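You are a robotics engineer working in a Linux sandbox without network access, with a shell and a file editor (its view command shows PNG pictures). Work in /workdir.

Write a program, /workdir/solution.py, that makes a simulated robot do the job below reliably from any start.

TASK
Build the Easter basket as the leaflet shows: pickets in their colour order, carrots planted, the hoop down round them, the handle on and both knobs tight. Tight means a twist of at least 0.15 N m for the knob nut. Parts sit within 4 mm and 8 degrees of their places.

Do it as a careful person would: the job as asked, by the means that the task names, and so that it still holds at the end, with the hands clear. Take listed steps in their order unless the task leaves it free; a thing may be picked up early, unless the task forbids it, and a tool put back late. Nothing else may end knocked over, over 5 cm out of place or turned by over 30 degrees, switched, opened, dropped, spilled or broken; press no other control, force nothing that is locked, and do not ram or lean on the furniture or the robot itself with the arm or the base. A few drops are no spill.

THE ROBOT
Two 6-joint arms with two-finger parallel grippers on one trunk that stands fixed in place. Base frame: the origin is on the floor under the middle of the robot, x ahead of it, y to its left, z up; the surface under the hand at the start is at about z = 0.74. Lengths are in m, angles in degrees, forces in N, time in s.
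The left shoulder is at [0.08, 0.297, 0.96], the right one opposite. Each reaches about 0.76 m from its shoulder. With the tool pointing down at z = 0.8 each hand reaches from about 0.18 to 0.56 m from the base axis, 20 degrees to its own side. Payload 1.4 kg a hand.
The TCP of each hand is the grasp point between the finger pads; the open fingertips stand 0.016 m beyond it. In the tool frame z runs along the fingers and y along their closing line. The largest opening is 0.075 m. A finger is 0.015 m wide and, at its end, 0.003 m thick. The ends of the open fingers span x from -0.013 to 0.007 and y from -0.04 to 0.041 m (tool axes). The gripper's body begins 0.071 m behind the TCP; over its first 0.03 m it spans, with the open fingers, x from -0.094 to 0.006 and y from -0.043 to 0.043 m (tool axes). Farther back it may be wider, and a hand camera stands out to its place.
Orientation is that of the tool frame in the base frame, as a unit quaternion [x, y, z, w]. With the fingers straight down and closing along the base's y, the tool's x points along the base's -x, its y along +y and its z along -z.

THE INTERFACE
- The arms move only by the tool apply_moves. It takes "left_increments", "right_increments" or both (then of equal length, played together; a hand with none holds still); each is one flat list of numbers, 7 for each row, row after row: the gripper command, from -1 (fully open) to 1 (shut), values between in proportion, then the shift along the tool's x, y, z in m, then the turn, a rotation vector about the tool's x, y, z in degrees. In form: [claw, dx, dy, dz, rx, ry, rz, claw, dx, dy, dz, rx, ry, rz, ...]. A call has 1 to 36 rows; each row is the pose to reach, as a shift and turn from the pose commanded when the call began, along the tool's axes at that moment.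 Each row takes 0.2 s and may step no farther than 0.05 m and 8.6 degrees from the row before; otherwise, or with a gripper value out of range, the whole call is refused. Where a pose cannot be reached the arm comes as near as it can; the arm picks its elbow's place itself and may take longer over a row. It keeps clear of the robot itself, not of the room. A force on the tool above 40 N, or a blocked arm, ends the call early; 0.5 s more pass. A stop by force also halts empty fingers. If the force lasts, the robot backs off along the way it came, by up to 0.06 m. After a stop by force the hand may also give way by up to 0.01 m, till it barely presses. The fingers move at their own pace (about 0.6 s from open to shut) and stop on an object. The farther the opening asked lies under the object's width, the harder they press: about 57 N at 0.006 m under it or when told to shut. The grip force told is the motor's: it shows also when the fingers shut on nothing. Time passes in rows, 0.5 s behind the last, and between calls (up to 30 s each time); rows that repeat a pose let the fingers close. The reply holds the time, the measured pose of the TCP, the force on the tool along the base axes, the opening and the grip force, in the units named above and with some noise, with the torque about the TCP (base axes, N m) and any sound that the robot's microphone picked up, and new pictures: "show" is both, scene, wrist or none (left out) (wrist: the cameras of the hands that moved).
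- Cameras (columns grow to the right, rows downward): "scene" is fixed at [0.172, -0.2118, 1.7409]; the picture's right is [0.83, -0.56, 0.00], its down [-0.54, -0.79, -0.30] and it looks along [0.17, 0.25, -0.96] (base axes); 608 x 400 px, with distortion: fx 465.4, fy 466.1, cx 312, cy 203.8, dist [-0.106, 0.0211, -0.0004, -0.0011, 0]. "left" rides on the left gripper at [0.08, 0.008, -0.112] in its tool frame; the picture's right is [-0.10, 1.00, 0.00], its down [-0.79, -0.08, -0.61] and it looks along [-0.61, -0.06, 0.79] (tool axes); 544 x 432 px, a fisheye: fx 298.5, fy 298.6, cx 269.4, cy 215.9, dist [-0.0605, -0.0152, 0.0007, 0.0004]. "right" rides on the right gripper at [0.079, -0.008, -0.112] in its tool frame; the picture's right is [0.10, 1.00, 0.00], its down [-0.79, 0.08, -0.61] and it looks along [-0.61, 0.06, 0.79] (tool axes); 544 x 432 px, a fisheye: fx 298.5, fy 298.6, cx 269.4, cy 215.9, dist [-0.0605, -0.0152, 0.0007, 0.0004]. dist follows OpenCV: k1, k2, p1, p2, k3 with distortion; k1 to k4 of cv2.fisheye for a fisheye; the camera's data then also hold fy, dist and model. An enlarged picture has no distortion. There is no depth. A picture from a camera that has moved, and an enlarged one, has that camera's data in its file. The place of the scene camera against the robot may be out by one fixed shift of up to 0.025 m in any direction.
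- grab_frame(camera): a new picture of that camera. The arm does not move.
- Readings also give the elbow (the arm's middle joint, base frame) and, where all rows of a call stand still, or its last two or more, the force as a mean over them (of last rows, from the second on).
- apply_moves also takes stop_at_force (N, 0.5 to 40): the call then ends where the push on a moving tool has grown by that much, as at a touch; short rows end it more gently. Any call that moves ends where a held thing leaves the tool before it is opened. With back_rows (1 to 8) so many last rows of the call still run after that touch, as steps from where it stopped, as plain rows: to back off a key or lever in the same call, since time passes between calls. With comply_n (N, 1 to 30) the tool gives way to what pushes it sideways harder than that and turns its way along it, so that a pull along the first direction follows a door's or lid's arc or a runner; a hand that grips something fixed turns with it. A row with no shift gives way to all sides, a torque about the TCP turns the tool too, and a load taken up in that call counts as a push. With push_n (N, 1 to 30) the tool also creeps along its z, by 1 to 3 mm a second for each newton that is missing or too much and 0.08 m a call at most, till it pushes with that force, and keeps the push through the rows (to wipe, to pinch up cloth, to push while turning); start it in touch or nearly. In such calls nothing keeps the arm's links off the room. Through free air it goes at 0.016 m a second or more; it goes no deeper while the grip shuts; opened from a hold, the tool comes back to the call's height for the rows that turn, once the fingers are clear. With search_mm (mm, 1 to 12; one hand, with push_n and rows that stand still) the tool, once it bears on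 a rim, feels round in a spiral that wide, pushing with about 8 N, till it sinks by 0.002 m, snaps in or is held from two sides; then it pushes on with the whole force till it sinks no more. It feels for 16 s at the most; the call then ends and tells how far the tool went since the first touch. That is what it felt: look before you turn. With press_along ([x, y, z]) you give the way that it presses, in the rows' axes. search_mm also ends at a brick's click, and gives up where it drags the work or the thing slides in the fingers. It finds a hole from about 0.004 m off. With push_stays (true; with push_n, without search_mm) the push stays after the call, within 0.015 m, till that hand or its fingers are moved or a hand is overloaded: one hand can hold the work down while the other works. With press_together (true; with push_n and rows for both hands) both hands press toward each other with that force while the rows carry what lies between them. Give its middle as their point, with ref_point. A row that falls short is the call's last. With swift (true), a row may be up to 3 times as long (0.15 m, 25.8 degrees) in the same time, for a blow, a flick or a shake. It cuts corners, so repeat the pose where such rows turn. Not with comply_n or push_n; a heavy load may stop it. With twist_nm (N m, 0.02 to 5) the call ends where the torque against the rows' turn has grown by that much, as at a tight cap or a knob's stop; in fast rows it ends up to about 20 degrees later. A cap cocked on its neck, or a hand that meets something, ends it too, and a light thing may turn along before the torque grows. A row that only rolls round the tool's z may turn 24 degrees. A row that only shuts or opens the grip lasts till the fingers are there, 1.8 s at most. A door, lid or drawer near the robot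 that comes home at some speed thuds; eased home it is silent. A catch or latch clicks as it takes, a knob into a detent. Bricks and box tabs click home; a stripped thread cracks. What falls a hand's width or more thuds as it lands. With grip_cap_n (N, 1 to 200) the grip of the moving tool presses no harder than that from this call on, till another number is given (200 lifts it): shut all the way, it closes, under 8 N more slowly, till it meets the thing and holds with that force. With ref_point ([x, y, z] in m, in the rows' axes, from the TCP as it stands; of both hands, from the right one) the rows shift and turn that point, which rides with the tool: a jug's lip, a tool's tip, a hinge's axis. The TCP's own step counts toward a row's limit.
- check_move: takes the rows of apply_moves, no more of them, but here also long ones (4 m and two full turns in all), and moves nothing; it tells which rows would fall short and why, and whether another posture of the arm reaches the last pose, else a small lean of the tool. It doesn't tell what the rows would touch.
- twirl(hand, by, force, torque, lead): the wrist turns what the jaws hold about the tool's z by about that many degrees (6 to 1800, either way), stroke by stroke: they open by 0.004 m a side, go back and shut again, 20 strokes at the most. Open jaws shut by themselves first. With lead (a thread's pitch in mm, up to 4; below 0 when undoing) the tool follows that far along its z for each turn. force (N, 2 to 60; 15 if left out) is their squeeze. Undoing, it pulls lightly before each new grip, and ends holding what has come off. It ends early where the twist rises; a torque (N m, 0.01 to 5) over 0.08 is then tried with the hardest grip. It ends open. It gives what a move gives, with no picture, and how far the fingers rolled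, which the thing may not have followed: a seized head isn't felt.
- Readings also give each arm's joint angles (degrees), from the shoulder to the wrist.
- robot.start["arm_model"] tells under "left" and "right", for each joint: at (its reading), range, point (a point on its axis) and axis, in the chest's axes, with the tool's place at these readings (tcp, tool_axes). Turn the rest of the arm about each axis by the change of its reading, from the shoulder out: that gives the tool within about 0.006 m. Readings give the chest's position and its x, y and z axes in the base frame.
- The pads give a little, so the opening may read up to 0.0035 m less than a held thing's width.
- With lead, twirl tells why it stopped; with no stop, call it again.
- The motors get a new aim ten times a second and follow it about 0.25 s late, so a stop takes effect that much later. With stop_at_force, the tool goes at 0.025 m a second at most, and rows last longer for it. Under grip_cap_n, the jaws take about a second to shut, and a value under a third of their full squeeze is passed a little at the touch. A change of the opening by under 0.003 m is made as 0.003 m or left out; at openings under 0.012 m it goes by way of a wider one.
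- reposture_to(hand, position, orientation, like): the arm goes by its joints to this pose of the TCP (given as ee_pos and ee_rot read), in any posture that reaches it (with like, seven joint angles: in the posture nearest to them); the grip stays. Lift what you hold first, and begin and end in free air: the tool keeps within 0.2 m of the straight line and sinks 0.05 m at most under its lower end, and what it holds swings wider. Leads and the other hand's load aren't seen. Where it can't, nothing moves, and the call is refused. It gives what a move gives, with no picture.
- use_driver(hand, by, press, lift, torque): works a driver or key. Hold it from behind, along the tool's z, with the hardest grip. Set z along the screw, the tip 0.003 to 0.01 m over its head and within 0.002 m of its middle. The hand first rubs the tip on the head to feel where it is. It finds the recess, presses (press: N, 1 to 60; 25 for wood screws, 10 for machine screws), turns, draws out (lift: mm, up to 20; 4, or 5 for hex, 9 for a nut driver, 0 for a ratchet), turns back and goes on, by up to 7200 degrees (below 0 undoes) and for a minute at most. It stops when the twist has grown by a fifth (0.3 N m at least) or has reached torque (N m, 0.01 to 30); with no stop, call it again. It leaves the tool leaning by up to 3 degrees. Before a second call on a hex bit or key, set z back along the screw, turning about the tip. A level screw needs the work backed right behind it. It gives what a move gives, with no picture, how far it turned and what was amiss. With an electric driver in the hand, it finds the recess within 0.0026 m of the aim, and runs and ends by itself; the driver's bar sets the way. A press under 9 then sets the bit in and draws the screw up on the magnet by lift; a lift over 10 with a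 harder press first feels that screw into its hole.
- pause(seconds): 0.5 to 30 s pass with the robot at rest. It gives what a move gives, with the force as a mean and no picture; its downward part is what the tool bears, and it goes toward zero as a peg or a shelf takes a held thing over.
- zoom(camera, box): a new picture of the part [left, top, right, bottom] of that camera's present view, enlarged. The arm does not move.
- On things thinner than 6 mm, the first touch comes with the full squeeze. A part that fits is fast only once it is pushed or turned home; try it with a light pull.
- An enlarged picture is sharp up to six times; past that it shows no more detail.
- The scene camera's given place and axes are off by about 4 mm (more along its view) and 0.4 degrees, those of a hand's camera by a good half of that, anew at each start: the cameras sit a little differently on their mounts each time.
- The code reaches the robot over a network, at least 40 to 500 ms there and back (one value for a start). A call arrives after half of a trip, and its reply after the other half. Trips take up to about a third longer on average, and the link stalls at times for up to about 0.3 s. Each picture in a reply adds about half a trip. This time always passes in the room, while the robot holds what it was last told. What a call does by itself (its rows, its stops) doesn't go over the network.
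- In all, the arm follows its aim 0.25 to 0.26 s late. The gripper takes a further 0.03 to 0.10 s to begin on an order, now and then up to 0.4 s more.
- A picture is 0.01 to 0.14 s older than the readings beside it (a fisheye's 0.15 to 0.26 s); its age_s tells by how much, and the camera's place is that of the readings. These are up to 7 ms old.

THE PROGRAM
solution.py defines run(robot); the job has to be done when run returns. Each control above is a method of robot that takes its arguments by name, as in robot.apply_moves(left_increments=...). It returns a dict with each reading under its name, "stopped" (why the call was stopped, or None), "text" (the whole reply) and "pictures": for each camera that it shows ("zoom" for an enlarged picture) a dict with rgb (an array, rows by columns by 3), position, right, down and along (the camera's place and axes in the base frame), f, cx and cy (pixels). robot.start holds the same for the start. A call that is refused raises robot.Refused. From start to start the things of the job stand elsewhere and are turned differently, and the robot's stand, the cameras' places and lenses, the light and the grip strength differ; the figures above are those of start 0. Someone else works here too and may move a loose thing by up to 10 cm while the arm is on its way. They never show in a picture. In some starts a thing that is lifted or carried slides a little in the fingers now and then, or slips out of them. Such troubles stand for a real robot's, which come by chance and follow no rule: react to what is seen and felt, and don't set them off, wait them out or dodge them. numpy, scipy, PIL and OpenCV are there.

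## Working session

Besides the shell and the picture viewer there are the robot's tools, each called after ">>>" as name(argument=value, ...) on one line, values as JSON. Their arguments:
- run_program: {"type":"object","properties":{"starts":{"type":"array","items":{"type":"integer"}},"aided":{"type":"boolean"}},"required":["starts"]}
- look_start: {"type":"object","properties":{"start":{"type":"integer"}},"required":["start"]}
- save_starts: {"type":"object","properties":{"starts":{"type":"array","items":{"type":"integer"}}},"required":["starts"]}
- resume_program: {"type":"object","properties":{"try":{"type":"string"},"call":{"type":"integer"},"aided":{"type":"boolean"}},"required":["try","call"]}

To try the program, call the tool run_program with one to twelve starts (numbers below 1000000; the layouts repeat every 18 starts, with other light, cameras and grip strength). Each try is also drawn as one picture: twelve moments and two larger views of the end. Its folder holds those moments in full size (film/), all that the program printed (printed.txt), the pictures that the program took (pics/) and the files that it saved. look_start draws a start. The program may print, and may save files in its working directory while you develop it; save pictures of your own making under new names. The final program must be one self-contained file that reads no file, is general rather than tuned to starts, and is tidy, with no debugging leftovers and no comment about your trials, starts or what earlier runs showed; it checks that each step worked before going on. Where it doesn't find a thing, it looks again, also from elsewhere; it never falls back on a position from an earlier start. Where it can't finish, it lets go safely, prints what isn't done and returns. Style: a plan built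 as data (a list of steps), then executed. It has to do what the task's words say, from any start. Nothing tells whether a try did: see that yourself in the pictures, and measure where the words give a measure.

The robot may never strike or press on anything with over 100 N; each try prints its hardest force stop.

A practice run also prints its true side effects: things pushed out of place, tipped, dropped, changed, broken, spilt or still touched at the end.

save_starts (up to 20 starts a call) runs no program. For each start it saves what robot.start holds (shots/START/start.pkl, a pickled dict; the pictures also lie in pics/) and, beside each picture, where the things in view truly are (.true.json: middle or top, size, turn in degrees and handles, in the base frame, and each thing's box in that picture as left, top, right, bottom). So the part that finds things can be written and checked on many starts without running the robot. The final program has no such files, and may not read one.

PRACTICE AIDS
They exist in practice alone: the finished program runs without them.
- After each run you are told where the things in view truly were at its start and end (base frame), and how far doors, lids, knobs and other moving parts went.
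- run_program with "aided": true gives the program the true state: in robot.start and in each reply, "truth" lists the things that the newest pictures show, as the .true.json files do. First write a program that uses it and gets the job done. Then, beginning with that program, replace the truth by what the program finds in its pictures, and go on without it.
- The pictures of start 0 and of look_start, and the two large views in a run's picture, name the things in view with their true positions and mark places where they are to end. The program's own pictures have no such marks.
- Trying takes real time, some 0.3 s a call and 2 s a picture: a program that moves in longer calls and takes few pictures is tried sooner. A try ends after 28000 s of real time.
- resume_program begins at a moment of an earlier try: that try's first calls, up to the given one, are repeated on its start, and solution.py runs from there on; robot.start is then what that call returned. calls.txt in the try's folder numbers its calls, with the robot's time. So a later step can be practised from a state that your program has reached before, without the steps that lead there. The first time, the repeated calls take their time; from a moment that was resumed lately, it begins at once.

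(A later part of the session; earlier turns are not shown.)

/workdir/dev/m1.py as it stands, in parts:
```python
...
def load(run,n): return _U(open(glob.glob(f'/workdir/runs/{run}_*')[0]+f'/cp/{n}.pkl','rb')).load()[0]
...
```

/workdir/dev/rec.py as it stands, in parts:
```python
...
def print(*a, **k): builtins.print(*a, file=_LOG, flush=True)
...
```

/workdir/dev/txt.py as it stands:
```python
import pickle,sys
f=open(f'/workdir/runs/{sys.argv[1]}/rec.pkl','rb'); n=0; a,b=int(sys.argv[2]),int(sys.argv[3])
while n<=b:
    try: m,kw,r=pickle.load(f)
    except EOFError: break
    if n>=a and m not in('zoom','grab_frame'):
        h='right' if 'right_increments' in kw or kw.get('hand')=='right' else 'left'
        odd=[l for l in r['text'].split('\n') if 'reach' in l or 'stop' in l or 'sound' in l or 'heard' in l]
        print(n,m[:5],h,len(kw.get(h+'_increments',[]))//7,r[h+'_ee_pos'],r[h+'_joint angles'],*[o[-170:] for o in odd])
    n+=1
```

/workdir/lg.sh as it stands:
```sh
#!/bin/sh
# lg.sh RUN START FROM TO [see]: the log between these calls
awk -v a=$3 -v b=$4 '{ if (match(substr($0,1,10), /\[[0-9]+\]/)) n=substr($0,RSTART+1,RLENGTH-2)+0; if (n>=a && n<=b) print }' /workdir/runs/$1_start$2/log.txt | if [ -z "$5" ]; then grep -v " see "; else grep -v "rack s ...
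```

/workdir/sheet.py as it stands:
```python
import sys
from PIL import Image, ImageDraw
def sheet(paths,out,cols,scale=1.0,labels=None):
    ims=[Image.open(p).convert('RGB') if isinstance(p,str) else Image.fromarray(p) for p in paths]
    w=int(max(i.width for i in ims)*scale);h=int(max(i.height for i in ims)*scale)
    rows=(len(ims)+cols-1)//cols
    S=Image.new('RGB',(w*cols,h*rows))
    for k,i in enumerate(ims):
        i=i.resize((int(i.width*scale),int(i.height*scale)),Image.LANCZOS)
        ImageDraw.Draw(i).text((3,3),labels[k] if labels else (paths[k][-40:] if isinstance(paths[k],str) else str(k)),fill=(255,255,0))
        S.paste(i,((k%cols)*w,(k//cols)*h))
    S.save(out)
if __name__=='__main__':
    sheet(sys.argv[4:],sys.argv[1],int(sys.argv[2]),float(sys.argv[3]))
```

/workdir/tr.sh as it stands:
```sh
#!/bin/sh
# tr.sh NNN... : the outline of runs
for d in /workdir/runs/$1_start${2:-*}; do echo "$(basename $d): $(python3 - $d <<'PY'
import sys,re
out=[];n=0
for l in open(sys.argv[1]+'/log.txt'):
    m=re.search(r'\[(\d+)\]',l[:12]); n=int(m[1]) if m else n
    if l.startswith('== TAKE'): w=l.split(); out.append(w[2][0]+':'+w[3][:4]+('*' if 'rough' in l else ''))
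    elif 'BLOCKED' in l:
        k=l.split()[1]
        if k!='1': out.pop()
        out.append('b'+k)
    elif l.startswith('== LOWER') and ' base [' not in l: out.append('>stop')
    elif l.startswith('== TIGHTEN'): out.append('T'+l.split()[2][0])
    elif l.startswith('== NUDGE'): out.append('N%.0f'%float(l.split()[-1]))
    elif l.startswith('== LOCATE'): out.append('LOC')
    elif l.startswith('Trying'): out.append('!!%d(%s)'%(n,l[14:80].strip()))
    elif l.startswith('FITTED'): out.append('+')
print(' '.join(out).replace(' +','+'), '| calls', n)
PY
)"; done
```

View /workdir/v/a.png

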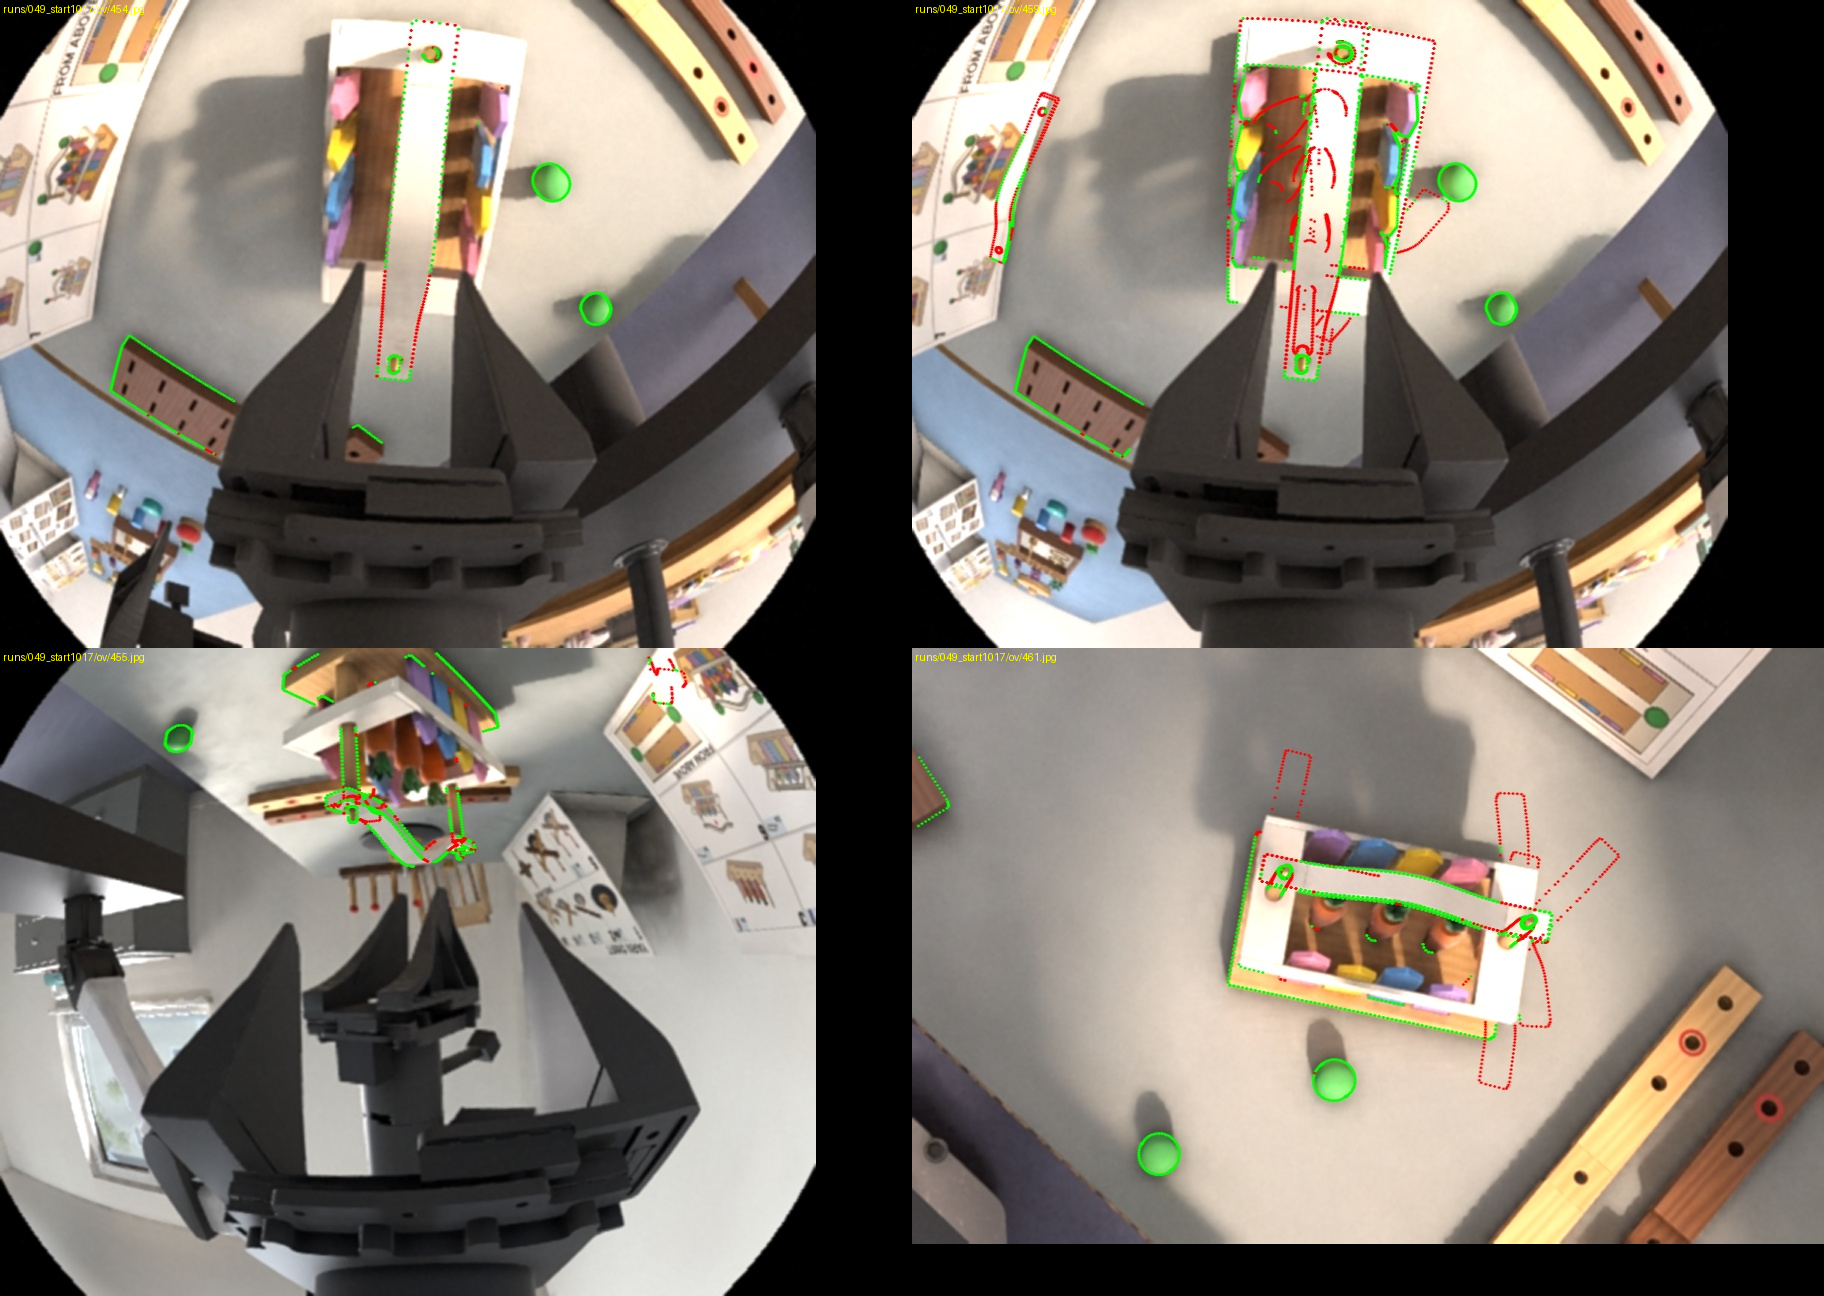

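```bash
cd /workdir && cat src/c_sight.py
```

```text
# ---------------------------------------------------------------- pictures

# A paint is a stretch in (log red/green, log blue/green) against the table's, its spread, and a range of log brightness.
PAINTS = {
    "wood": ((0.21, -0.28), (0.30, -0.42), 0.04, (-0.6, 1.1)),
    "brass": ((0.16, -0.35), (0.28, -0.80), 0.07, (-0.9, 1.2)),
    "rack": ((0.22, -0.06), (0.40, -0.30), 0.04, (-1.4, 0.2)),
    "carrot": ((0.44, -0.16), (0.72, -0.70), 0.06, (-1.2, 0.9)),
    "green": ((-0.35, -0.40), (-0.62, -0.55), 0.13, (-1.4, 0.8)),
    "blue": ((-0.32, 0.26), (-0.48, 0.42), 0.09, (-0.9, 1.0)),
    "yellow": ((0.14, -0.75), (0.26, -1.35), 0.08, (-0.9, 1.0)),
    "pink": ((0.40, 0.22), (0.53, 0.12), 0.065, (-0.9, 1.0)),
    "lilac": ((0.20, 0.42), (0.29, 0.31), 0.06, (-0.9, 1.0)),
    "white": ((0.01, 0.01), (0.09, -0.08), 0.035, (-0.2, 2.0)),
    "finger": ((0.0, 0.06), (0.12, -0.08), 0.07, (-2.5, -0.3)),
}
DIRECTIONS = 12


def tones(rgb):
    light = np.log(rgb + 6.0)
    return np.stack([light[..., 0] - light[..., 1], light[..., 2] - light[..., 1], light.mean(-1)], -1)


def misfit(tone, paint, shade=0.0):
    """How many spreads a tone lies from a paint; shade admits faces that are that much darker."""
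    (u, v), (u1, v1), spread, (dark, bright) = PAINTS[paint]
    x, y, light = tone[..., 0] - u, tone[..., 1] - v, tone[..., 2]
    part = np.clip((x * (u1 - u) + y * (v1 - v)) / ((u1 - u) ** 2 + (v1 - v) ** 2), 0, 1)
    light = np.maximum(dark - shade - light, 0) + np.maximum(light - bright, 0)
    return np.sqrt(((x - part * (u1 - u)) ** 2 + (y - part * (v1 - v)) ** 2) / spread ** 2 + (light / 0.1) ** 2)


def sampled(image, pixels):
    flat = pixels.astype(np.float32).reshape(-1, pixels.shape[-2], 2)
    out = cv2.remap(image, flat, None, cv2.INTER_LINEAR, borderMode=cv2.BORDER_REPLICATE)
    return out.reshape(pixels.shape[:-1] + image.shape[2:])


class Lens:
    def __init__(self, picture):
        self.focal = np.array([picture["f"], picture.get("fy", picture["f"])], float)
        self.centre = np.array([picture["cx"], picture["cy"]], float)
        self.model, self.dist = picture.get("model"), picture.get("dist")
        self.size = np.array(picture["rgb"].shape[1::-1])
        u, _, v = np.linalg.svd(np.array([picture["right"], picture["down"], picture["along"]]).T)
        self.told = pose(u @ v, picture["position"])

    def project(self, points):
        x, y, z, k = points[..., 0], points[..., 1], points[..., 2], self.dist
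        if self.model == "fisheye":
            r = np.hypot(x, y) + 1e-12
            angle = np.minimum(np.arctan2(r, z), 1.3)
            a2 = angle * angle
            scale = angle * (1 + a2 * (k[0] + a2 * (k[1] + a2 * (k[2] + a2 * k[3])))) / r
            u, v = x * scale, y * scale
        else:
            u, v = x / np.maximum(z, 1e-3), y / np.maximum(z, 1e-3)
            if self.model:
                r2 = np.minimum(u * u + v * v, 2.0)
                scale = 1 + r2 * (k[0] + r2 * (k[1] + r2 * k[4]))
                u, v = (u * scale + 2 * k[2] * u * v + k[3] * (r2 + 2 * u * u),
                        v * scale + k[2] * (r2 + 2 * v * v) + 2 * k[3] * u * v)
        return np.stack([u, v], -1) * self.focal + self.centre

    def shows(self, points, border=3):
        pixels = self.project(points)
        inside = ((pixels > border) & (pixels < self.size - 1 - border)).all(-1)
        return inside & (points[..., 2] > 0.53 * np.linalg.norm(points, axis=-1))


class View(Lens):
    def __init__(self, camera, picture, balance):
        super().__init__(picture)
        self.camera, self.balance = camera, balance
        self.rgb = cv2.GaussianBlur(picture["rgb"].astype(np.float32), (0, 0), 0.7)
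        self.tone = (tones(self.rgb) - balance).astype(np.float32)
        self._painted, self._borders = {}, {}

    def painted(self, paint):
        if paint not in self._painted:
            mask = 1 / (1 + (misfit(self.tone, paint, 0.3 * (paint == "white")) / 2.2) ** 6)
            self._painted[paint] = (mask * self.standing_out() if paint == "white" else mask).astype(np.float32)
        return self._painted[paint]

    def standing_out(self):
        """Where the view is brighter than the lit table, or than the grey close by."""
        def level(image, angle):
            return cv2.morphologyEx(image, cv2.MORPH_OPEN, np.ones((int(self.focal[0] * angle),) * 2, np.uint8))

        light, (wide, close) = cv2.GaussianBlur(self.tone[..., 2], (0, 0), 1.0), (0.06, 0.045) if self.camera == "scene" else (0.3, 0.13)
        grey = cv2.erode((misfit(self.tone, "white", 0.5) < 3).astype(np.uint8), np.ones((7, 7), np.uint8))
        ground = np.minimum(np.maximum(level(light, wide), -0.15) + 0.14, level(np.where(grey, light, 9), close) + 0.2)
        return np.clip((light - ground) / 0.16, 0, 1)

    def borders(self, paint, reach):
        """For each direction, how near a pixel is to a border of that paint facing that way (half size)."""
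        if (paint, reach) not in self._borders:
            smooth = cv2.GaussianBlur(self.painted(paint), (0, 0), 1.0)
            dx, dy = (cv2.Sobel(smooth, cv2.CV_32F, *d, scale=-1 / 8) for d in ((1, 0), (0, 1)))
            strength = np.hypot(dx, dy) + 1e-6
            disc = cv2.getStructuringElement(cv2.MORPH_ELLIPSE, (reach // 2 * 2 + 1,) * 2)
            maps = []
            for a in np.arange(DIRECTIONS) * 2 * np.pi / DIRECTIONS:
                facing = np.clip(((dx * float(np.cos(a)) + dy * float(np.sin(a))) / strength - 0.75) * 6, 0, 1)
                edge = cv2.dilate(np.minimum(strength * 7, 1) * facing, np.ones((2, 2), np.uint8))[::2, ::2]
                edge = cv2.GaussianBlur(cv2.dilate(edge, disc), (0, 0), 0.3 + reach / 4)
                maps.append(np.pad(edge, 1))
            self._borders[paint, reach] = np.array(maps)
        return self._borders[paint, reach]


def table_tone(picture):
    """The commonest greyish tone on the work area."""
    lens = Lens(picture)
    grid = np.stack(np.meshgrid(np.arange(0.25, 0.6, 0.012), np.arange(-0.3, 0.25, 0.012), [TABLE]), -1)
    points = carry(inverse(lens.told), grid.reshape(-1, 3))
    image = cv2.GaussianBlur(picture["rgb"].astype(np.float32), (0, 0), 1.0)
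    found = tones(sampled(image, lens.project(points)))
    found = found[lens.shows(points) | (lens.shows(points).sum() < 30)]
    lit = found[:, 2] > min(np.log(62), np.percentile(found[:, 2], 80) - 0.2)
    found = found[lit & (abs(found[:, :2] - np.median(found[lit, :2], 0)) < 0.17).all(1)]
    near = np.linalg.norm((found[:, None] - found) / (0.03, 0.03, 0.15), axis=-1) < 1
    return found[near[near.sum(1).argmax()]].mean(0)


# ---------------------------------------------------------------- fitting shapes to pictures

class Outline:
    """The samples of a shape's outline that a view should show, with the shape at `place` in its axes.

    `others` may hide it: each is a shape, its pose, and whether that is given in the first shape's axes.
    """

    def __init__(self, view, shape, place, others, limit, margin=1.5 * MM):
        index, outward = shape.outline(inverse(place)[:3, 3])
        points = carry(place, shape.point[index])
        keep, behind = view.shows(points), np.full((2, len(index)), np.inf)
        self.whole = len(index)
        for k, (other, at, rides) in enumerate([(shape, place, False), *others]):
            rows = np.flatnonzero(keep)
            keep[rows], depths = self._sights(shape, index[rows], points[rows], other, place @ at if rides else at, margin if k else None)
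            behind[:, rows] = np.minimum(behind[:, rows], depths)
        keep &= shape.rim[index] | (behind[0] <= behind[1])
        self.count = int(keep.sum())
        chosen = np.flatnonzero(keep)
        if self.count > limit:
            chosen = chosen[np.sort(np.random.default_rng(0).permutation(self.count)[:limit])]
        index, outward = index[chosen], outward[chosen]
        self.point, self.paint, self.rim = shape.point[index], shape.paint[index], shape.rim[index]
        self.owner, self.face = shape.owner[index], shape.face[index]
        self.pixel = view.project(carry(place, self.point))
        along = unit(view.project(carry(place, self.point + 0.1 * MM * shape.tangent[index])) - self.pixel)
        normal = along[:, ::-1] * (1, -1)
        out = view.project(carry(place, self.point + 0.1 * MM * outward)) - self.pixel
        self.normal = normal * np.sign((normal * out).sum(1))[:, None]
        self.scale = np.linalg.norm(out, axis=1) / (0.1 * MM)
        moved = [view.project(carry(nudged(place, step), self.point)) - self.pixel for step in np.eye(6) * 1e-5]
        self.slope = (np.stack(moved, -1) * self.normal[..., None]).sum(1) / 1e-5
        self.swell = ((view.project(carry(place, self.point * shape.swelling)) - self.pixel) * self.normal).sum(1)

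    @staticmethod
    def _sights(shape, index, points, other, at, margin):
        """Which samples the other shape leaves in sight, and how far behind each it shows another paint, and the same."""
        back = inverse(at)
        eye, rays = back[:3, 3], points @ back[:3, :3].T
        length = np.linalg.norm(rays, axis=1)
        free, depths = np.ones(len(index), bool), np.full((2, len(index)), np.inf)
        for k, solid in enumerate(other.solids):
            to = solid.middle - eye
            near = np.flatnonzero(to @ to - (rays @ to / length) ** 2 < (solid.radius + 6 * MM) ** 2)
            if margin is None:
                near = near[shape.owner[index[near]] != k]
            if len(near):
                enter, leave = solid.crossing(eye, rays[near], 0.3 * MM if margin is None else margin)
                free[near[(enter < leave) & (enter < 1 - (1 * MM + 2 * (margin or 0)) / length[near]) & (enter > 0)]] = False
                same = (shape.paint[index[near]] == solid.paint).astype(int)
                met = (enter < leave) & (np.where(same, leave, enter) > 1)
                depths[same, near] = np.minimum(depths[same, near], np.where(met, enter, np.inf))
        return free, depths

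    def doubt(self, spread):
        return np.sqrt(np.maximum((self.slope @ spread * self.slope).sum(1), 1e-9))

    def candidates(self, view, reach):
        """Along each sample's normal: where colour steps lie (pixels), and how well each suits its paint."""
        steps = np.arange(-reach - 3, reach + 4)
        lines = self.pixel[:, None] + self.normal[:, None] * steps[:, None]
        side = (self.normal[:, ::-1] * (1, -1))[:, None]
        colour = np.mean([sampled(view.rgb, lines + k * side) for k in (-1.5, 0, 1.5)], axis=0)
        change = colour[:, 2:] - colour[:, :-2]
        change = np.sqrt(((change - 0.5 * change.mean(-1, keepdims=True)) ** 2).sum(-1))
        before, here, after = change[:, 1:-3], change[:, 2:-2], change[:, 3:-1]
        offset = steps[3:-3] + 0.5 * (before - after) / np.minimum(before - 2 * here + after, -1e-6)
        tone = tones(colour) - view.balance
        inner, outer = tone[:, :-6], tone[:, 6:]
        contrast = np.linalg.norm((inner - outer) * (1.5, 1.5, 1), axis=-1)
        score = ((here >= before) & (here > after)) * np.clip((contrast - 0.05) / 0.15, 0, 1)
        score = score * np.clip(here / (change.max(1, keepdims=True) * 0.25 + 2.5), 0, 1)
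        self.blind = np.zeros(len(score), bool)
        for paint in set(self.paint):
            rows = self.paint == paint
            sides = np.array([inner[rows, reach], outer[rows, reach]])
            self.blind[rows] = ((misfit(sides, paint) < 2.5) & ((sides[..., 2] > 0.1) | (paint != "white"))).all(0)
            better = misfit(outer[rows], paint) - misfit(inner[rows], paint)
            brighter = (inner[rows, :, 2] - outer[rows, :, 2]) * (5 * self.rim[rows, None] - 2 * (paint == "finger"))
            suits = np.clip(0.5 + np.clip(better / 2, -1, 1.5) + np.clip(brighter, -0.5, 0.7), 0.03, 1)
            score[rows] *= suits / (1 + (misfit(inner[rows], paint, 0.6) / 3.5) ** 4)
        return np.where(score > 0, offset, 0), score


class Fit:
    """A shape's pose in a camera's axes, and what the picture alone tells of a further nudge."""

    def __init__(self, place, information=None, pull=None, share=0.0, fair=0.0, count=0, seen=0.0):
        self.place, self.information, self.pull = place, information, pull
        self.share, self.fair, self.count, self.seen = share, fair, count, seen

    def surprise(self, expected, spread, looser):
        """How much less the picture disagrees with the expected pose once that is doubted more (chi squared)."""
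        pull = self.pull - self.information @ gap(self.place, expected)
        tight, loose = (pull @ c @ np.linalg.solve(self.information @ c + np.eye(6), pull) for c in (spread, spread + looser))
        return loose - tight


def search(view, shape, guess, spread, others, rng):
    """Coarse poses of a shape whose place is too unsure for its edges to be followed."""
    outline = Outline(view, shape, guess, others, 120)
    if outline.count < 8:
        return [guess]
    doubt = np.percentile(outline.doubt(spread), 75)
    if doubt < 3:
        return [guess]
    values, axes = np.linalg.eigh(spread)
    root = axes * np.sqrt(np.maximum(values, 0))
    bins = np.round(np.arctan2(outline.normal[:, 1], outline.normal[:, 0]) / (2 * np.pi) * DIRECTIONS)
    bins = bins.astype(int) % DIRECTIONS
    draws, width = rng.normal(size=(1500, 6)) * 1.2, 0.35
    for reach in [r for r in (16, 8, 4) if r < doubt * 0.7] + [2, 2]:
        steps = draws @ root.T
        points = Rotation.from_rotvec(steps[:, 3:]).as_matrix() @ outline.point.T + steps[:, :3, None]
        cell = np.rint(view.project(carry(guess, points.transpose(0, 2, 1))) / 2).astype(int) + 1
        score = -0.004 * (draws ** 2).sum(1)
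        for paint in set(outline.paint):
            maps, rows = view.borders(paint, reach), outline.paint == paint
            u, v = (np.clip(cell[:, rows, k], 0, maps.shape[2 - k] - 1) for k in (0, 1))
            score += maps[bins[rows], v, u].sum(1) / len(bins)
        best = draws[np.argsort(-score)[:25]]
        width = min(width, 0.7 * reach / doubt)
        noise = rng.normal(size=(700, 6)) * width * rng.choice((0.5, 1, 2.5), (700, 1))
        draws = np.vstack([best, best[rng.integers(0, 25, 700)] + noise])
    starts = [best[0]]
    for draw in best[1:]:
        if len(starts) < 2 and np.abs(outline.slope @ root @ (draw - starts[0])).mean() > 4:
            starts.append(draw)
    return [nudged(guess, root @ draw) for draw in starts]


def follow(view, shape, start, guess, spread, others):
    """Pull the shape's outline onto the picture's edges; the seventh unknown is its girth."""
    place, prior, girth = start, block_diag(np.linalg.inv(spread + np.eye(6) * 1e-12), 1), 0.0
    for reach, widths in ((12, (5, 4, 3, 2.5)), (7, (2.5, 2, 1.5)), (4, (1.5, 1.2, 1, 1))):
        outline = Outline(view, shape, place, others, 450)
        if outline.count < 8:
            return Fit(place, count=outline.count)
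        offset, score = outline.candidates(view, reach)
        variance = (0.5 ** 2 + (0.12 * MM * outline.scale) ** 2) * max(1, len(score) / 60)
        home, step, slope = np.r_[gap(place, guess), 0], np.r_[np.zeros(6), girth], np.c_[outline.slope, outline.swell]
        for width in widths:
            width = np.hypot(width, 0.12 * MM * outline.scale)[:, None]
            like = score * np.exp(-0.5 * ((offset - (slope @ step)[:, None]) / width) ** 2)
            weight = like / (like.sum(1, keepdims=True) + 0.15) / variance[:, None]
            information = slope.T * weight.sum(1) @ slope
            pull = slope.T @ (weight * offset).sum(1)
            step = np.linalg.solve(information + prior, pull + prior @ home)
        place, girth = nudged(place, step[:6]), step[6]
    shared = information[:6, 6] / (information[6, 6] + 1)
    pull, information = pull[:6] - shared * pull[6], information[:6, :6] - np.outer(shared, information[6, :6])
    found, worth = np.minimum(like.max(1) * 1.5, 1), np.where((outline.paint == "white") & ~outline.rim, 0.3, 1)
    fit = Fit(place, information, pull - information @ step[:6], found @ worth / worth.sum(),
              found @ worth / (np.maximum(found, ~outline.blind) @ worth + 1e-6), outline.count, outline.count / outline.whole)
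    fit.outline, fit.like = outline, like
    return fit


def track(view, shape, guess, spread, others=()):
    starts = search(view, shape, guess, spread, others, np.random.default_rng(1))
    return max((follow(view, shape, s, guess, spread, others) for s in starts), key=lambda fit: fit.share)


# ---------------------------------------------------------------- searching the table

GRID = 4 * MM
AREA = np.stack(np.meshgrid(np.arange(0.12, 0.78, GRID), np.arange(-0.52, 0.46, GRID), indexing="ij"), -1)


def cell_of(points):
    """The indices into AREA of these points."""
    index = np.rint((points[..., :2] - AREA[0, 0]) / GRID).astype(int)
    return tuple(np.clip(index[..., k], 0, AREA.shape[k] - 1) for k in (0, 1))


def stencil(kind, rest):
    """Points on a resting thing's paint and points just round it, with the weight of each."""
    rng, skin = np.random.default_rng(0), kind.shape.skin
    on = carry(rest, skin[np.min([s.distance(skin) for s in kind.shape.solids if s.paint == kind.paint], 0) < 0.1 * MM])
    round_it = rng.uniform(on.min(0) - 12 * MM, on.max(0) + 12 * MM, (1500, 3))
    round_it[:, 2] = np.median(on[:, 2])
    apart = cKDTree(on[:, :2]).query(round_it[:, :2])[0]
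    on, round_it = rng.permutation(on)[:70], round_it[(apart > 7 * MM) & (apart < 12 * MM)][:50]
    return np.vstack([on, round_it]), np.r_[np.full(len(on), 1 / len(on)), np.full(len(round_it), -1 / len(round_it))]


def likely_poses(view, camera, kind, rests, allowed, count=4):
    """Where in the allowed part of AREA the paint in a view best suits a thing that lies in one of these ways."""
    mask, back, margin = cv2.GaussianBlur(view.painted(kind.paint), (0, 0), 1.2), inverse(camera), 32

    @functools.lru_cache(maxsize=None)
    def layer(level):
        points = carry(back, np.dstack([AREA, np.full(allowed.shape, TABLE + level * GRID)]))
        return np.pad(sampled(mask, view.project(points)) * view.shows(points), margin)

    best, poses, which = np.zeros(allowed.shape, np.float32), [], np.zeros(allowed.shape, int)
    for rest in rests:
        points, weights = stencil(kind, rest)
        period = 360 / len(kind.variants) if abs(rest[2, 2]) > 0.999 else 360
        for yaw in np.arange(0, period, 6 * MM / np.linalg.norm(points[:, :2], axis=1).max() / DEG):
            score = np.zeros_like(best)
            for (i, j, level), weight in zip(np.rint(carry(about("z", yaw), points) / GRID).astype(int), weights):
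                score += float(weight) * layer(level)[margin + i:, margin + j:][:best.shape[0], :best.shape[1]]
            which[score > best], best = len(poses), np.maximum(best, score)
            poses.append(about("z", yaw) @ rest)
    best, found = best * allowed, []
    while len(found) < count and best.max() > 0.3:
        peak = np.unravel_index(best.argmax(), best.shape)
        found.append(shift(*AREA[peak], TABLE) @ poses[which[peak]])
        best[np.linalg.norm(AREA - AREA[peak], axis=-1) < 20 * MM] = 0
    return found
```

```bash
cd /workdir && ./tr.sh 049 | cut -c1-900; ./lg.sh 049 1021 440 470 see | cut -c1-130
```

```text
049_start1010: l:lila b3+ l:blue+ l:yell+ l:pink b2+ r:carr !!143(the carrot stops short of its seat.) b1+ r:carr !!183(the carrot stops short of its seat.)+ r:base >stop !!224(the carrot is not where it was.) LOC r:carr b2+ r:carr >stop b20 !!319(the carrot does not go down.) >stop b4 !!346(the carrot stops short of its seat.) >stop r:carr b3+ r:base !!455(the right arm stopped: it fell short.) r:base !!461(the right arm stopped: it fell short.) l:lila !!461(the right arm stopped: it fell short.) l:lila !!461(the right arm stopped: it fell short.) l:lila !!461(the right arm stopped: it fell short.) | calls 461
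049_start1012: l:base >stop l:lila+ l:blue+ l:yell+ l:pink+ l:carr+ l:carr+ l:carr+ l:pink*+ l:yell+ l:blue b1+ l:lila* >stop l:lila b1+ N6 l:hoop+ l:base >stop !!376(the carrot is not where it was.) LOC !!379(no way to bring the carrot.) !!379(no way to bring the carrot.) !!379(no way to bring the carrot.) !!379(no way to bring the carrot.) | calls 381
049_start1017: l:base >stop l:lila*+ l:blue+ l:yell b1+ l:pink* >stop l:pink+ l:carr+ l:carr+ l:carr+ l:pink* >stop l:pink+ l:yell+ l:blue b1+ l:lila* >stop l:lila b1+ N6 r:hoop+ r:base >stop r:hand !!454(the handle is not where it was.) LOC r:hand !!458(the handle is not where it was.) LOC r:hand !!465(the handle is not where it was.) LOC r:hand !!474(the handle is not where it was.) LOC r:hand !!481(the handle is not where it was.) | calls 482
049_start1018: l:base >stop l:lila*+ l:blue+ l:yell b1+ l:pink* >stop l:pink+ l:carr+ l:carr+ l:carr b1+ l:base >stop l:pink* >stop l:pink b2+ l:yell b1+ l:blue+ l:lila* >stop l:lila+ l:base >stop !!408(the carrot is not where it was.) LOC !!409(no way to bring the carrot.) !!409(no way to bring the carrot.) !!409(no way to bring the carrot.) !!409(no way to bring the carrot.) | calls 411
049_start1021: l:base >stop l:pink b2+ l:yell+ l:blue+ l:lila+ l:carr+ l:carr+ r:carr b9+ l:lila+ l:blue b1+ l:yell+ l:pink+ N5 N4 N6 N5 l:hoop b1+ l:base >stop l:hand* !!451(the fingers missed the handle.) l:hand* !!453(the handle is not where it was.) LOC !!458(no way to bring the handle.) !!458(no way to bring the handle.) !!458(no way to bring the handle.) | calls 458
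049_start1024: r:base >stop l:lila* b1 r:lila+ l:blue+ l:yell b1+ l:pink* >stop l:pink+ r:carr+ r:carr+ r:carr+ r:base >stop l:lila*+ l:blue b1+ l:yell b1+ l:pink* >stop b1 l:pink b3+ N8 N6 N6 r:hoop+ r:base >stop r:hand+ r:knob Tr+ r:knob b1 Tr+ | calls 941
[441] t914 l travel [0.209 -0.048 0.803] err [1.7 0.6 0.3 0.1 0.1 -0.4] F [2.9 -3.2 -0.8] w 31.7 0.0
 [442] see l handle share 0.99/0.99 n 231 moved [1.3 0.4 1.1 0. -0.1 0.]
 [442] see l knob nut share 1.00/1.00 n 29 moved [0.1 0.3 -0.3 -0. 0.1 0.]
[443] t916 l glide z49.6 err [0.7 1. 1. -0.2 0.2 -0.2] F [-0.5 0.1 0.1] w 31.7 0.1
 [444] see l handle share 1.00/1.00 n 206 moved [-0.1 0.1 -0.2 -0. 0.1 -0.1]
[445] t919 l glide z35.8 err [1. 0.6 0.3 -0. 0.3 -0.1] F [1.4 -1.4 1.7] w 31.7 0.0
 [446] see l left share 0.68/0.96 n 98 moved [-0.1 -0.1 0.1 0. -0. 0.]
 [446] see l handle share 0.98/0.98 n 205 moved [0.2 -0.5 0.1 -0. 0.1 -0.1]
[447] t921 l glide z35.8 err [0.4 -0.2 -0. 0.1 -0.1 -0.2] F [1.8 -1.8 -1.5] w 31.7 0.0
[448] t922 l grip 0 F [1.9 -2. -0.2] w 8.9 50.4
[450] t925 l grip 32 F [-0.3 1.7 0.] w 31.9 0.0
[451] t927 l glide z64.9 err [-0.3 -0.7 1.9 0.1 -0.3 0.1] F [-2.4 2.2 0.4] w 31.9 0.0
Trying again: the fingers missed the handle.
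CHECKPOINT 451 fitted 12 real 1086
== TAKE left handle tilt 40 rough [0.181 -0.051 0.74]
[452] t959 l travel [0.209 -0.048 0.803] err [-0.1 -0.9 -0.5 0.3 -0.2 -0.1] F [0.3 -1.5 0.7] w 31.9 0.0
 [453] see l handle share 0.14/0.16 n 204 moved [-0.1 2.8 -2.3 0.1 -0.3 -0.3]
 [453] see l handle share 0.27/0.28 n 201 moved [0.4 6.2 0.5 -0.1 -0.2 -3.2]
 [453] see l knob nut share 0.98/0.98 n 32 moved [-1.3 -0.6 -0.8 0. 0.1 -0.2]
Trying again: the handle is not where it was.
== LOCATE handle [0.181 -0.051 0.757]
[454] t962 l glide z143.2 err [4. -5. -1.9 -0.8 -1.1 1.3] F [2.4 -4.1 -1.1] w 31.9 0.0
[455] t964 l glide z222.5 err [-0. -0.9 2.4 -0.3 -0.4 0.1] F [2.9 -4.3 1.] w 31.9 0.1
 [456] see l left share 0.62/1.00 n 98 moved [-0.2 0.1 -0. 0. -0. 0.1]
 [456] see l knob nut share 0.94/0.94 n 78 moved [0.6 1.4 -0.1 0.1 -0. 0.1]
 [456] see l handle share 0.94/0.94 n 99 moved [-4. 6.1 -4.7 -5.3 -3.3 -1.2]
 [456] see l handle share 0.22/0.22 n 237 moved [11.6 17.3 -5. 4.4 0.8 1.9]
 [456] see l handle share 0.04/0.04 n 86 moved [-4.7 -7.2 0.8 -2.7 4.3 8.9]
 [456] see l handle share 0.43/0.43 n 150 moved [-37.8 -8.5 30.8 -3.5 -5.4 -3.6]
[457] t971 l travel [0.25 0.45 1.] err [2.1 -0.5 -0.7 0.1 -0.2 -0.1] F [2.2 2.2 1.3] w 31.9 0.0
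 [458] see s base share 0.80/0.81 n 236 moved [-0.1 -1.3 0.1 -0.2 -0. -0.]
 [458] see s base share 0.86/0.88 n 228 moved [-0.2 -2.4 -0.2 -0.4 0. -0.]
 [458] see s knob nut share 1.00/1.00 n 78 moved [0.5 0.3 0.2 -0. 0. 0.]
 [458] see s handle share 0.99/0.99 n 106 moved [3.9 2.8 1.5 -0.4 -1.4 -0.7]
 [458] see s handle share 0.47/0.82 n 19 moved [1.4 -2.7 -0.7 -0.9 -0.1 -1.5]
 [458] see s handle share 0.50/0.86 n 17 moved [17.1 -0.6 -15.4 -1.2 -2.2 -3.]
 [458] see s handle share 0.02/0.03 n 115 moved [-0.2 -1.2 -0.2 -0. 0. -3.]
 [458] see s handle share 0.07/0.08 n 195 moved [2.2 0.1 -0.4 -7.2 -3.6 -1.3]
 [458] see s handle share 0.08/0.09 n 170 moved [2.6 0.3 -9.1 1.4 -8.6 -0.5]
 [458] see s handle share 0.13/0.15 n 177 moved [1.3 -1.4 -2.1 -3.9 -14.5 -1.6]
 found at [0.183 -0.051 0.749] lean 90
CHECKPOINT 458 fitted 12 real 1172
Trying again: no way to bring the handle.
CHECKPOINT 458 fitted 12 real 1184
Trying again: no way to bring the handle.
CHECKPOINT 458 fitted 12 real 1196
Trying again: no way to bring the handle.
```

```bash
cd /workdir && for f in $(grep -l "handle tilt.*rough" runs/*/log.txt); do echo $f; grep -A22 "handle tilt.*rough" $f | grep -E "TAKE|grip|see . handle" | sed 's/  */ /g; s/ M \[[^]]*\]//' | cut -c1-120 | head -14; done; python3 - <<'E'
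import json,glob
for L in range(18):
    T={}
    for f in glob.glob(f'/workdir/shots/{L}/pics/*.true.json'):
        for t in json.load(open(f))['things']:
            if 'handle' in t['name']: T=t
    print(L, T.get('centre'), T.get('turn'), {k:v for k,v in T.items() if k not in('centre','box','name','size')})
E
```

```text
runs/041_start57/log.txt
== TAKE left handle tilt 20 rough [0.201 0.217 0.739]
 [335] see l handle share 0.95/0.95 n 264 moved [ 1. 1.7 1.1 0.2 -0.1 0. ]
 [337] see l handle share 0.97/0.97 n 247 moved [-0.1 0.5 0.1 0. -0. 0. ]
 [339] see l handle share 0.91/0.91 n 244 moved [ 0.3 0.5 0.3 -0. -0.1 0.1]
[340] t661 l grip 0 F [ 0.6 -0.8 4.1] w 18.8 53.5
 [342] see l handle share 1.00/1.00 n 178 moved [ 0.5 0.3 0.7 0.3 0. -0.9]
runs/046_start111/log.txt
== TAKE left handle tilt 20 rough [0.201 0.211 0.739]
 [414] see l handle share 0.98/0.98 n 264 moved [ 0.4 0.6 1.1 0.1 0. -0.1]
 [416] see l handle share 0.98/0.98 n 264 moved [ 0. 0.5 0.3 0. -0. -0.1]
 [418] see l handle share 0.99/0.99 n 246 moved [-0.2 0.1 0.2 0. -0. -0.1]
[419] t716 l grip 0 F [1.1 1.4 3.1] w 18.8 54.6
 [421] see l handle share 1.00/1.00 n 178 moved [-0. 0.2 1.1 0.5 0.5 -0.8]
runs/049_start1021/log.txt
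== TAKE left handle tilt 40 rough [ 0.181 -0.051 0.74 ]
 [442] see l handle share 0.99/0.99 n 231 moved [ 1.3 0.4 1.1 0. -0.1 0. ]
 [444] see l handle share 1.00/1.00 n 206 moved [-0.1 0.1 -0.2 -0. 0.1 -0.1]
 [446] see l handle share 0.98/0.98 n 205 moved [ 0.2 -0.5 0.1 -0. 0.1 -0.1]
[448] t922 l grip 0 F [ 1.9 -2. -0.2] w 8.9 50.4
[450] t925 l grip 32 F [-0.3 1.7 0. ] w 31.9 0.0
== TAKE left handle tilt 40 rough [ 0.181 -0.051 0.74 ]
 [453] see l handle share 0.14/0.16 n 204 moved [-0.1 2.8 -2.3 0.1 -0.3 -0.3]
 [453] see l handle share 0.27/0.28 n 201 moved [ 0.4 6.2 0.5 -0.1 -0.2 -3.2]
 [456] see l handle share 0.94/0.94 n 99 moved [-4. 6.1 -4.7 -5.3 -3.3 -1.2]
 [456] see l handle share 0.22/0.22 n 237 moved [11.6 17.3 -5. 4.4 0.8 1.9]
 [456] see l handle share 0.04/0.04 n 86 moved [-4.7 -7.2 0.8 -2.7 4.3 8.9]
 [456] see l handle share 0.43/0.43 n 150 moved [-37.8 -8.5 30.8 -3.5 -5.4 -3.6]
 [458] see s handle share 0.99/0.99 n 106 moved [ 3.9 2.8 1.5 -0.4 -1.4 -0.7]
0 [0.332, -0.064, 0.757] None {'yaw': 73.0, 'tilt': 0, 'foot_top_z': [0.74, 0.774]}
1 [0.295, -0.088, 0.757] None {'yaw': -88.0, 'tilt': 0, 'foot_top_z': [0.74, 0.774]}
2 [0.216, -0.133, 0.757] None {'yaw': 66.0, 'tilt': 0, 'foot_top_z': [0.74, 0.774]}
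3 [0.208, 0.219, 0.757] None {'yaw': -89.0, 'tilt': 0, 'foot_top_z': [0.74, 0.774]}
4 [0.421, 0.102, 0.757] None {'yaw': -91.0, 'tilt': 0, 'foot_top_z': [0.74, 0.774]}
5 [0.216, -0.117, 0.757] None {'yaw': 104.0, 'tilt': 0, 'foot_top_z': [0.74, 0.774]}
6 [0.426, -0.387, 0.757] None {'yaw': -2.0, 'tilt': 0, 'foot_top_z': [0.74, 0.774]}
7 [0.281, -0.073, 0.757] None {'yaw': -104.0, 'tilt': 0, 'foot_top_z': [0.74, 0.774]}
8 [0.36, -0.05, 0.757] None {'yaw': -92.0, 'tilt': 0, 'foot_top_z': [0.74, 0.774]}
9 [0.385, -0.017, 0.757] None {'yaw': -96.0, 'tilt': 0, 'foot_top_z': [0.74, 0.774]}
10 [0.389, -0.004, 0.757] None {'yaw': 73.0, 'tilt': 0, 'foot_top_z': [0.74, 0.774]}
11 [0.333, -0.176, 0.757] None {'yaw': 94.0, 'tilt': 0, 'foot_top_z': [0.74, 0.774]}
12 [0.319, -0.311, 0.757] None {'yaw': -94.0, 'tilt': 0, 'foot_top_z': [0.74, 0.774]}
13 [0.191, -0.047, 0.757] None {'yaw': -83.0, 'tilt': 0, 'foot_top_z': [0.74, 0.774]}
14 [0.296, -0.107, 0.757] None {'yaw': -100.0, 'tilt': 0, 'foot_top_z': [0.74, 0.774]}
15 [0.251, -0.151, 0.757] None {'yaw': -122.0, 'tilt': 0, 'foot_top_z': [0.74, 0.774]}
16 [0.426, 0.103, 0.757] None {'yaw': -102.0, 'tilt': 0, 'foot_top_z': [0.74, 0.774]}
17 [0.3, 0.035, 0.757] None {'yaw': -94.0, 'tilt': 0, 'foot_top_z': [0.74, 0.774]}
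```

```bash
cd /workdir && mkdir -p bak/ctx11a && cp src/*.py bak/ctx11a/ && python3 dev/txt.py 049_start1010 453 462 | cut -c1-330 | head -30; ls dev; R=runs/049_start1021/ov; python3 sheet.py v/a.png 2 0.8 $R/446.jpg $R/453.jpg $R/456.jpg $R/458.jpg
```

```text
453 repos right 0 [0.2979, -0.1033, 0.8259] [67.7, 37.7, 0.0, 116.3, 57.1, 162.1, 112.0]
454 apply right 1 [0.2979, -0.1033, 0.8259] [67.7, 37.7, 0.0, 116.3, 57.1, 162.1, 112.0]
455 apply right 1 [0.2979, -0.1033, 0.8259] [67.7, 37.7, 0.0, 116.3, 57.1, 162.1, 112.0]
456 apply right 12 [0.297, -0.1031, 0.826] [67.9, 37.8, 0.0, 116.2, 57.3, 162.0, 111.9] right hand out of reach, approached as far as the arm can: row 1 (row 1: the arm would meet the robot's body; short by 0.005 m and 2.0 degrees)
457 repos right 0 [0.2975, -0.1033, 0.8262] [67.8, 37.7, 0.0, 116.3, 57.2, 162.1, 111.8]
458 apply right 36 [0.2975, -0.1032, 0.8262] [67.8, 37.7, 0.0, 116.2, 57.2, 162.1, 111.8] right hand out of reach, approached as far as the arm can: row 1 (row 1: the arm would meet the robot's body; short by 0.013 m and 2.0 degrees)
459 repos right 0 [0.2975, -0.1032, 0.8262] [67.8, 37.7, 0.0, 116.2, 57.2, 162.1, 111.8]
460 apply right 1 [0.2975, -0.1032, 0.8262] [67.8, 37.7, 0.0, 116.2, 57.2, 162.1, 111.8]
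461 apply right 1 [0.2975, -0.1032, 0.8262] [67.8, 37.7, 0.0, 116.2, 57.2, 162.1, 111.8]
462 apply right 12 [0.2971, -0.1031, 0.8261] [67.9, 37.8, 0.0, 116.2, 57.3, 162.0, 111.9] right hand out of reach, approached as far as the arm can: row 1 (row 1: the arm would meet the robot's body; short by 0.005 m and 2.0 degrees)
_cfg.py
a1.py
a2.py
a3.py
a4.py
b1.py
b2.py
b3.py
c1.py
c2.py
c3.py
c4.py
cal.pkl
cam0.py
d1.py
ds.pkl
dv.py
e1.py
e2.py
e3.py
e4.py
ed.py
f1.py
f2.py
f3.py
g1.py
h1.py
h2.py
h3.py
h4.py
h5.py
h6.py
h7.py
hk1.py
k1.py
k2.py
k3.py
k4.py
k5.py
kin0.py
log.py
m1.py
m2.py
m3.py
m4.py
m5.py
probe.npy
q1.py
q2.py
q3.py
q4.py
q5.py
q6.py
q7.py
q8.py
q9.py
rec.py
replay.py
setup.py
t1.py
t2.py
t3.py
t4.py
t5.py
t6.py
t7.py
t8.py
ts.py
txt.py
u1.py
u2.py
u3.py
u4.py
views.pkl
w1.py
w2.py
w3.py
w4.py
w5.py
w6.py
w7.py
w8.py
x1.py
x2.py
x3.py
x4.py
x5.py
xlib.py
y1.py
y2.py
y3.py
y4.py
y5.py
```

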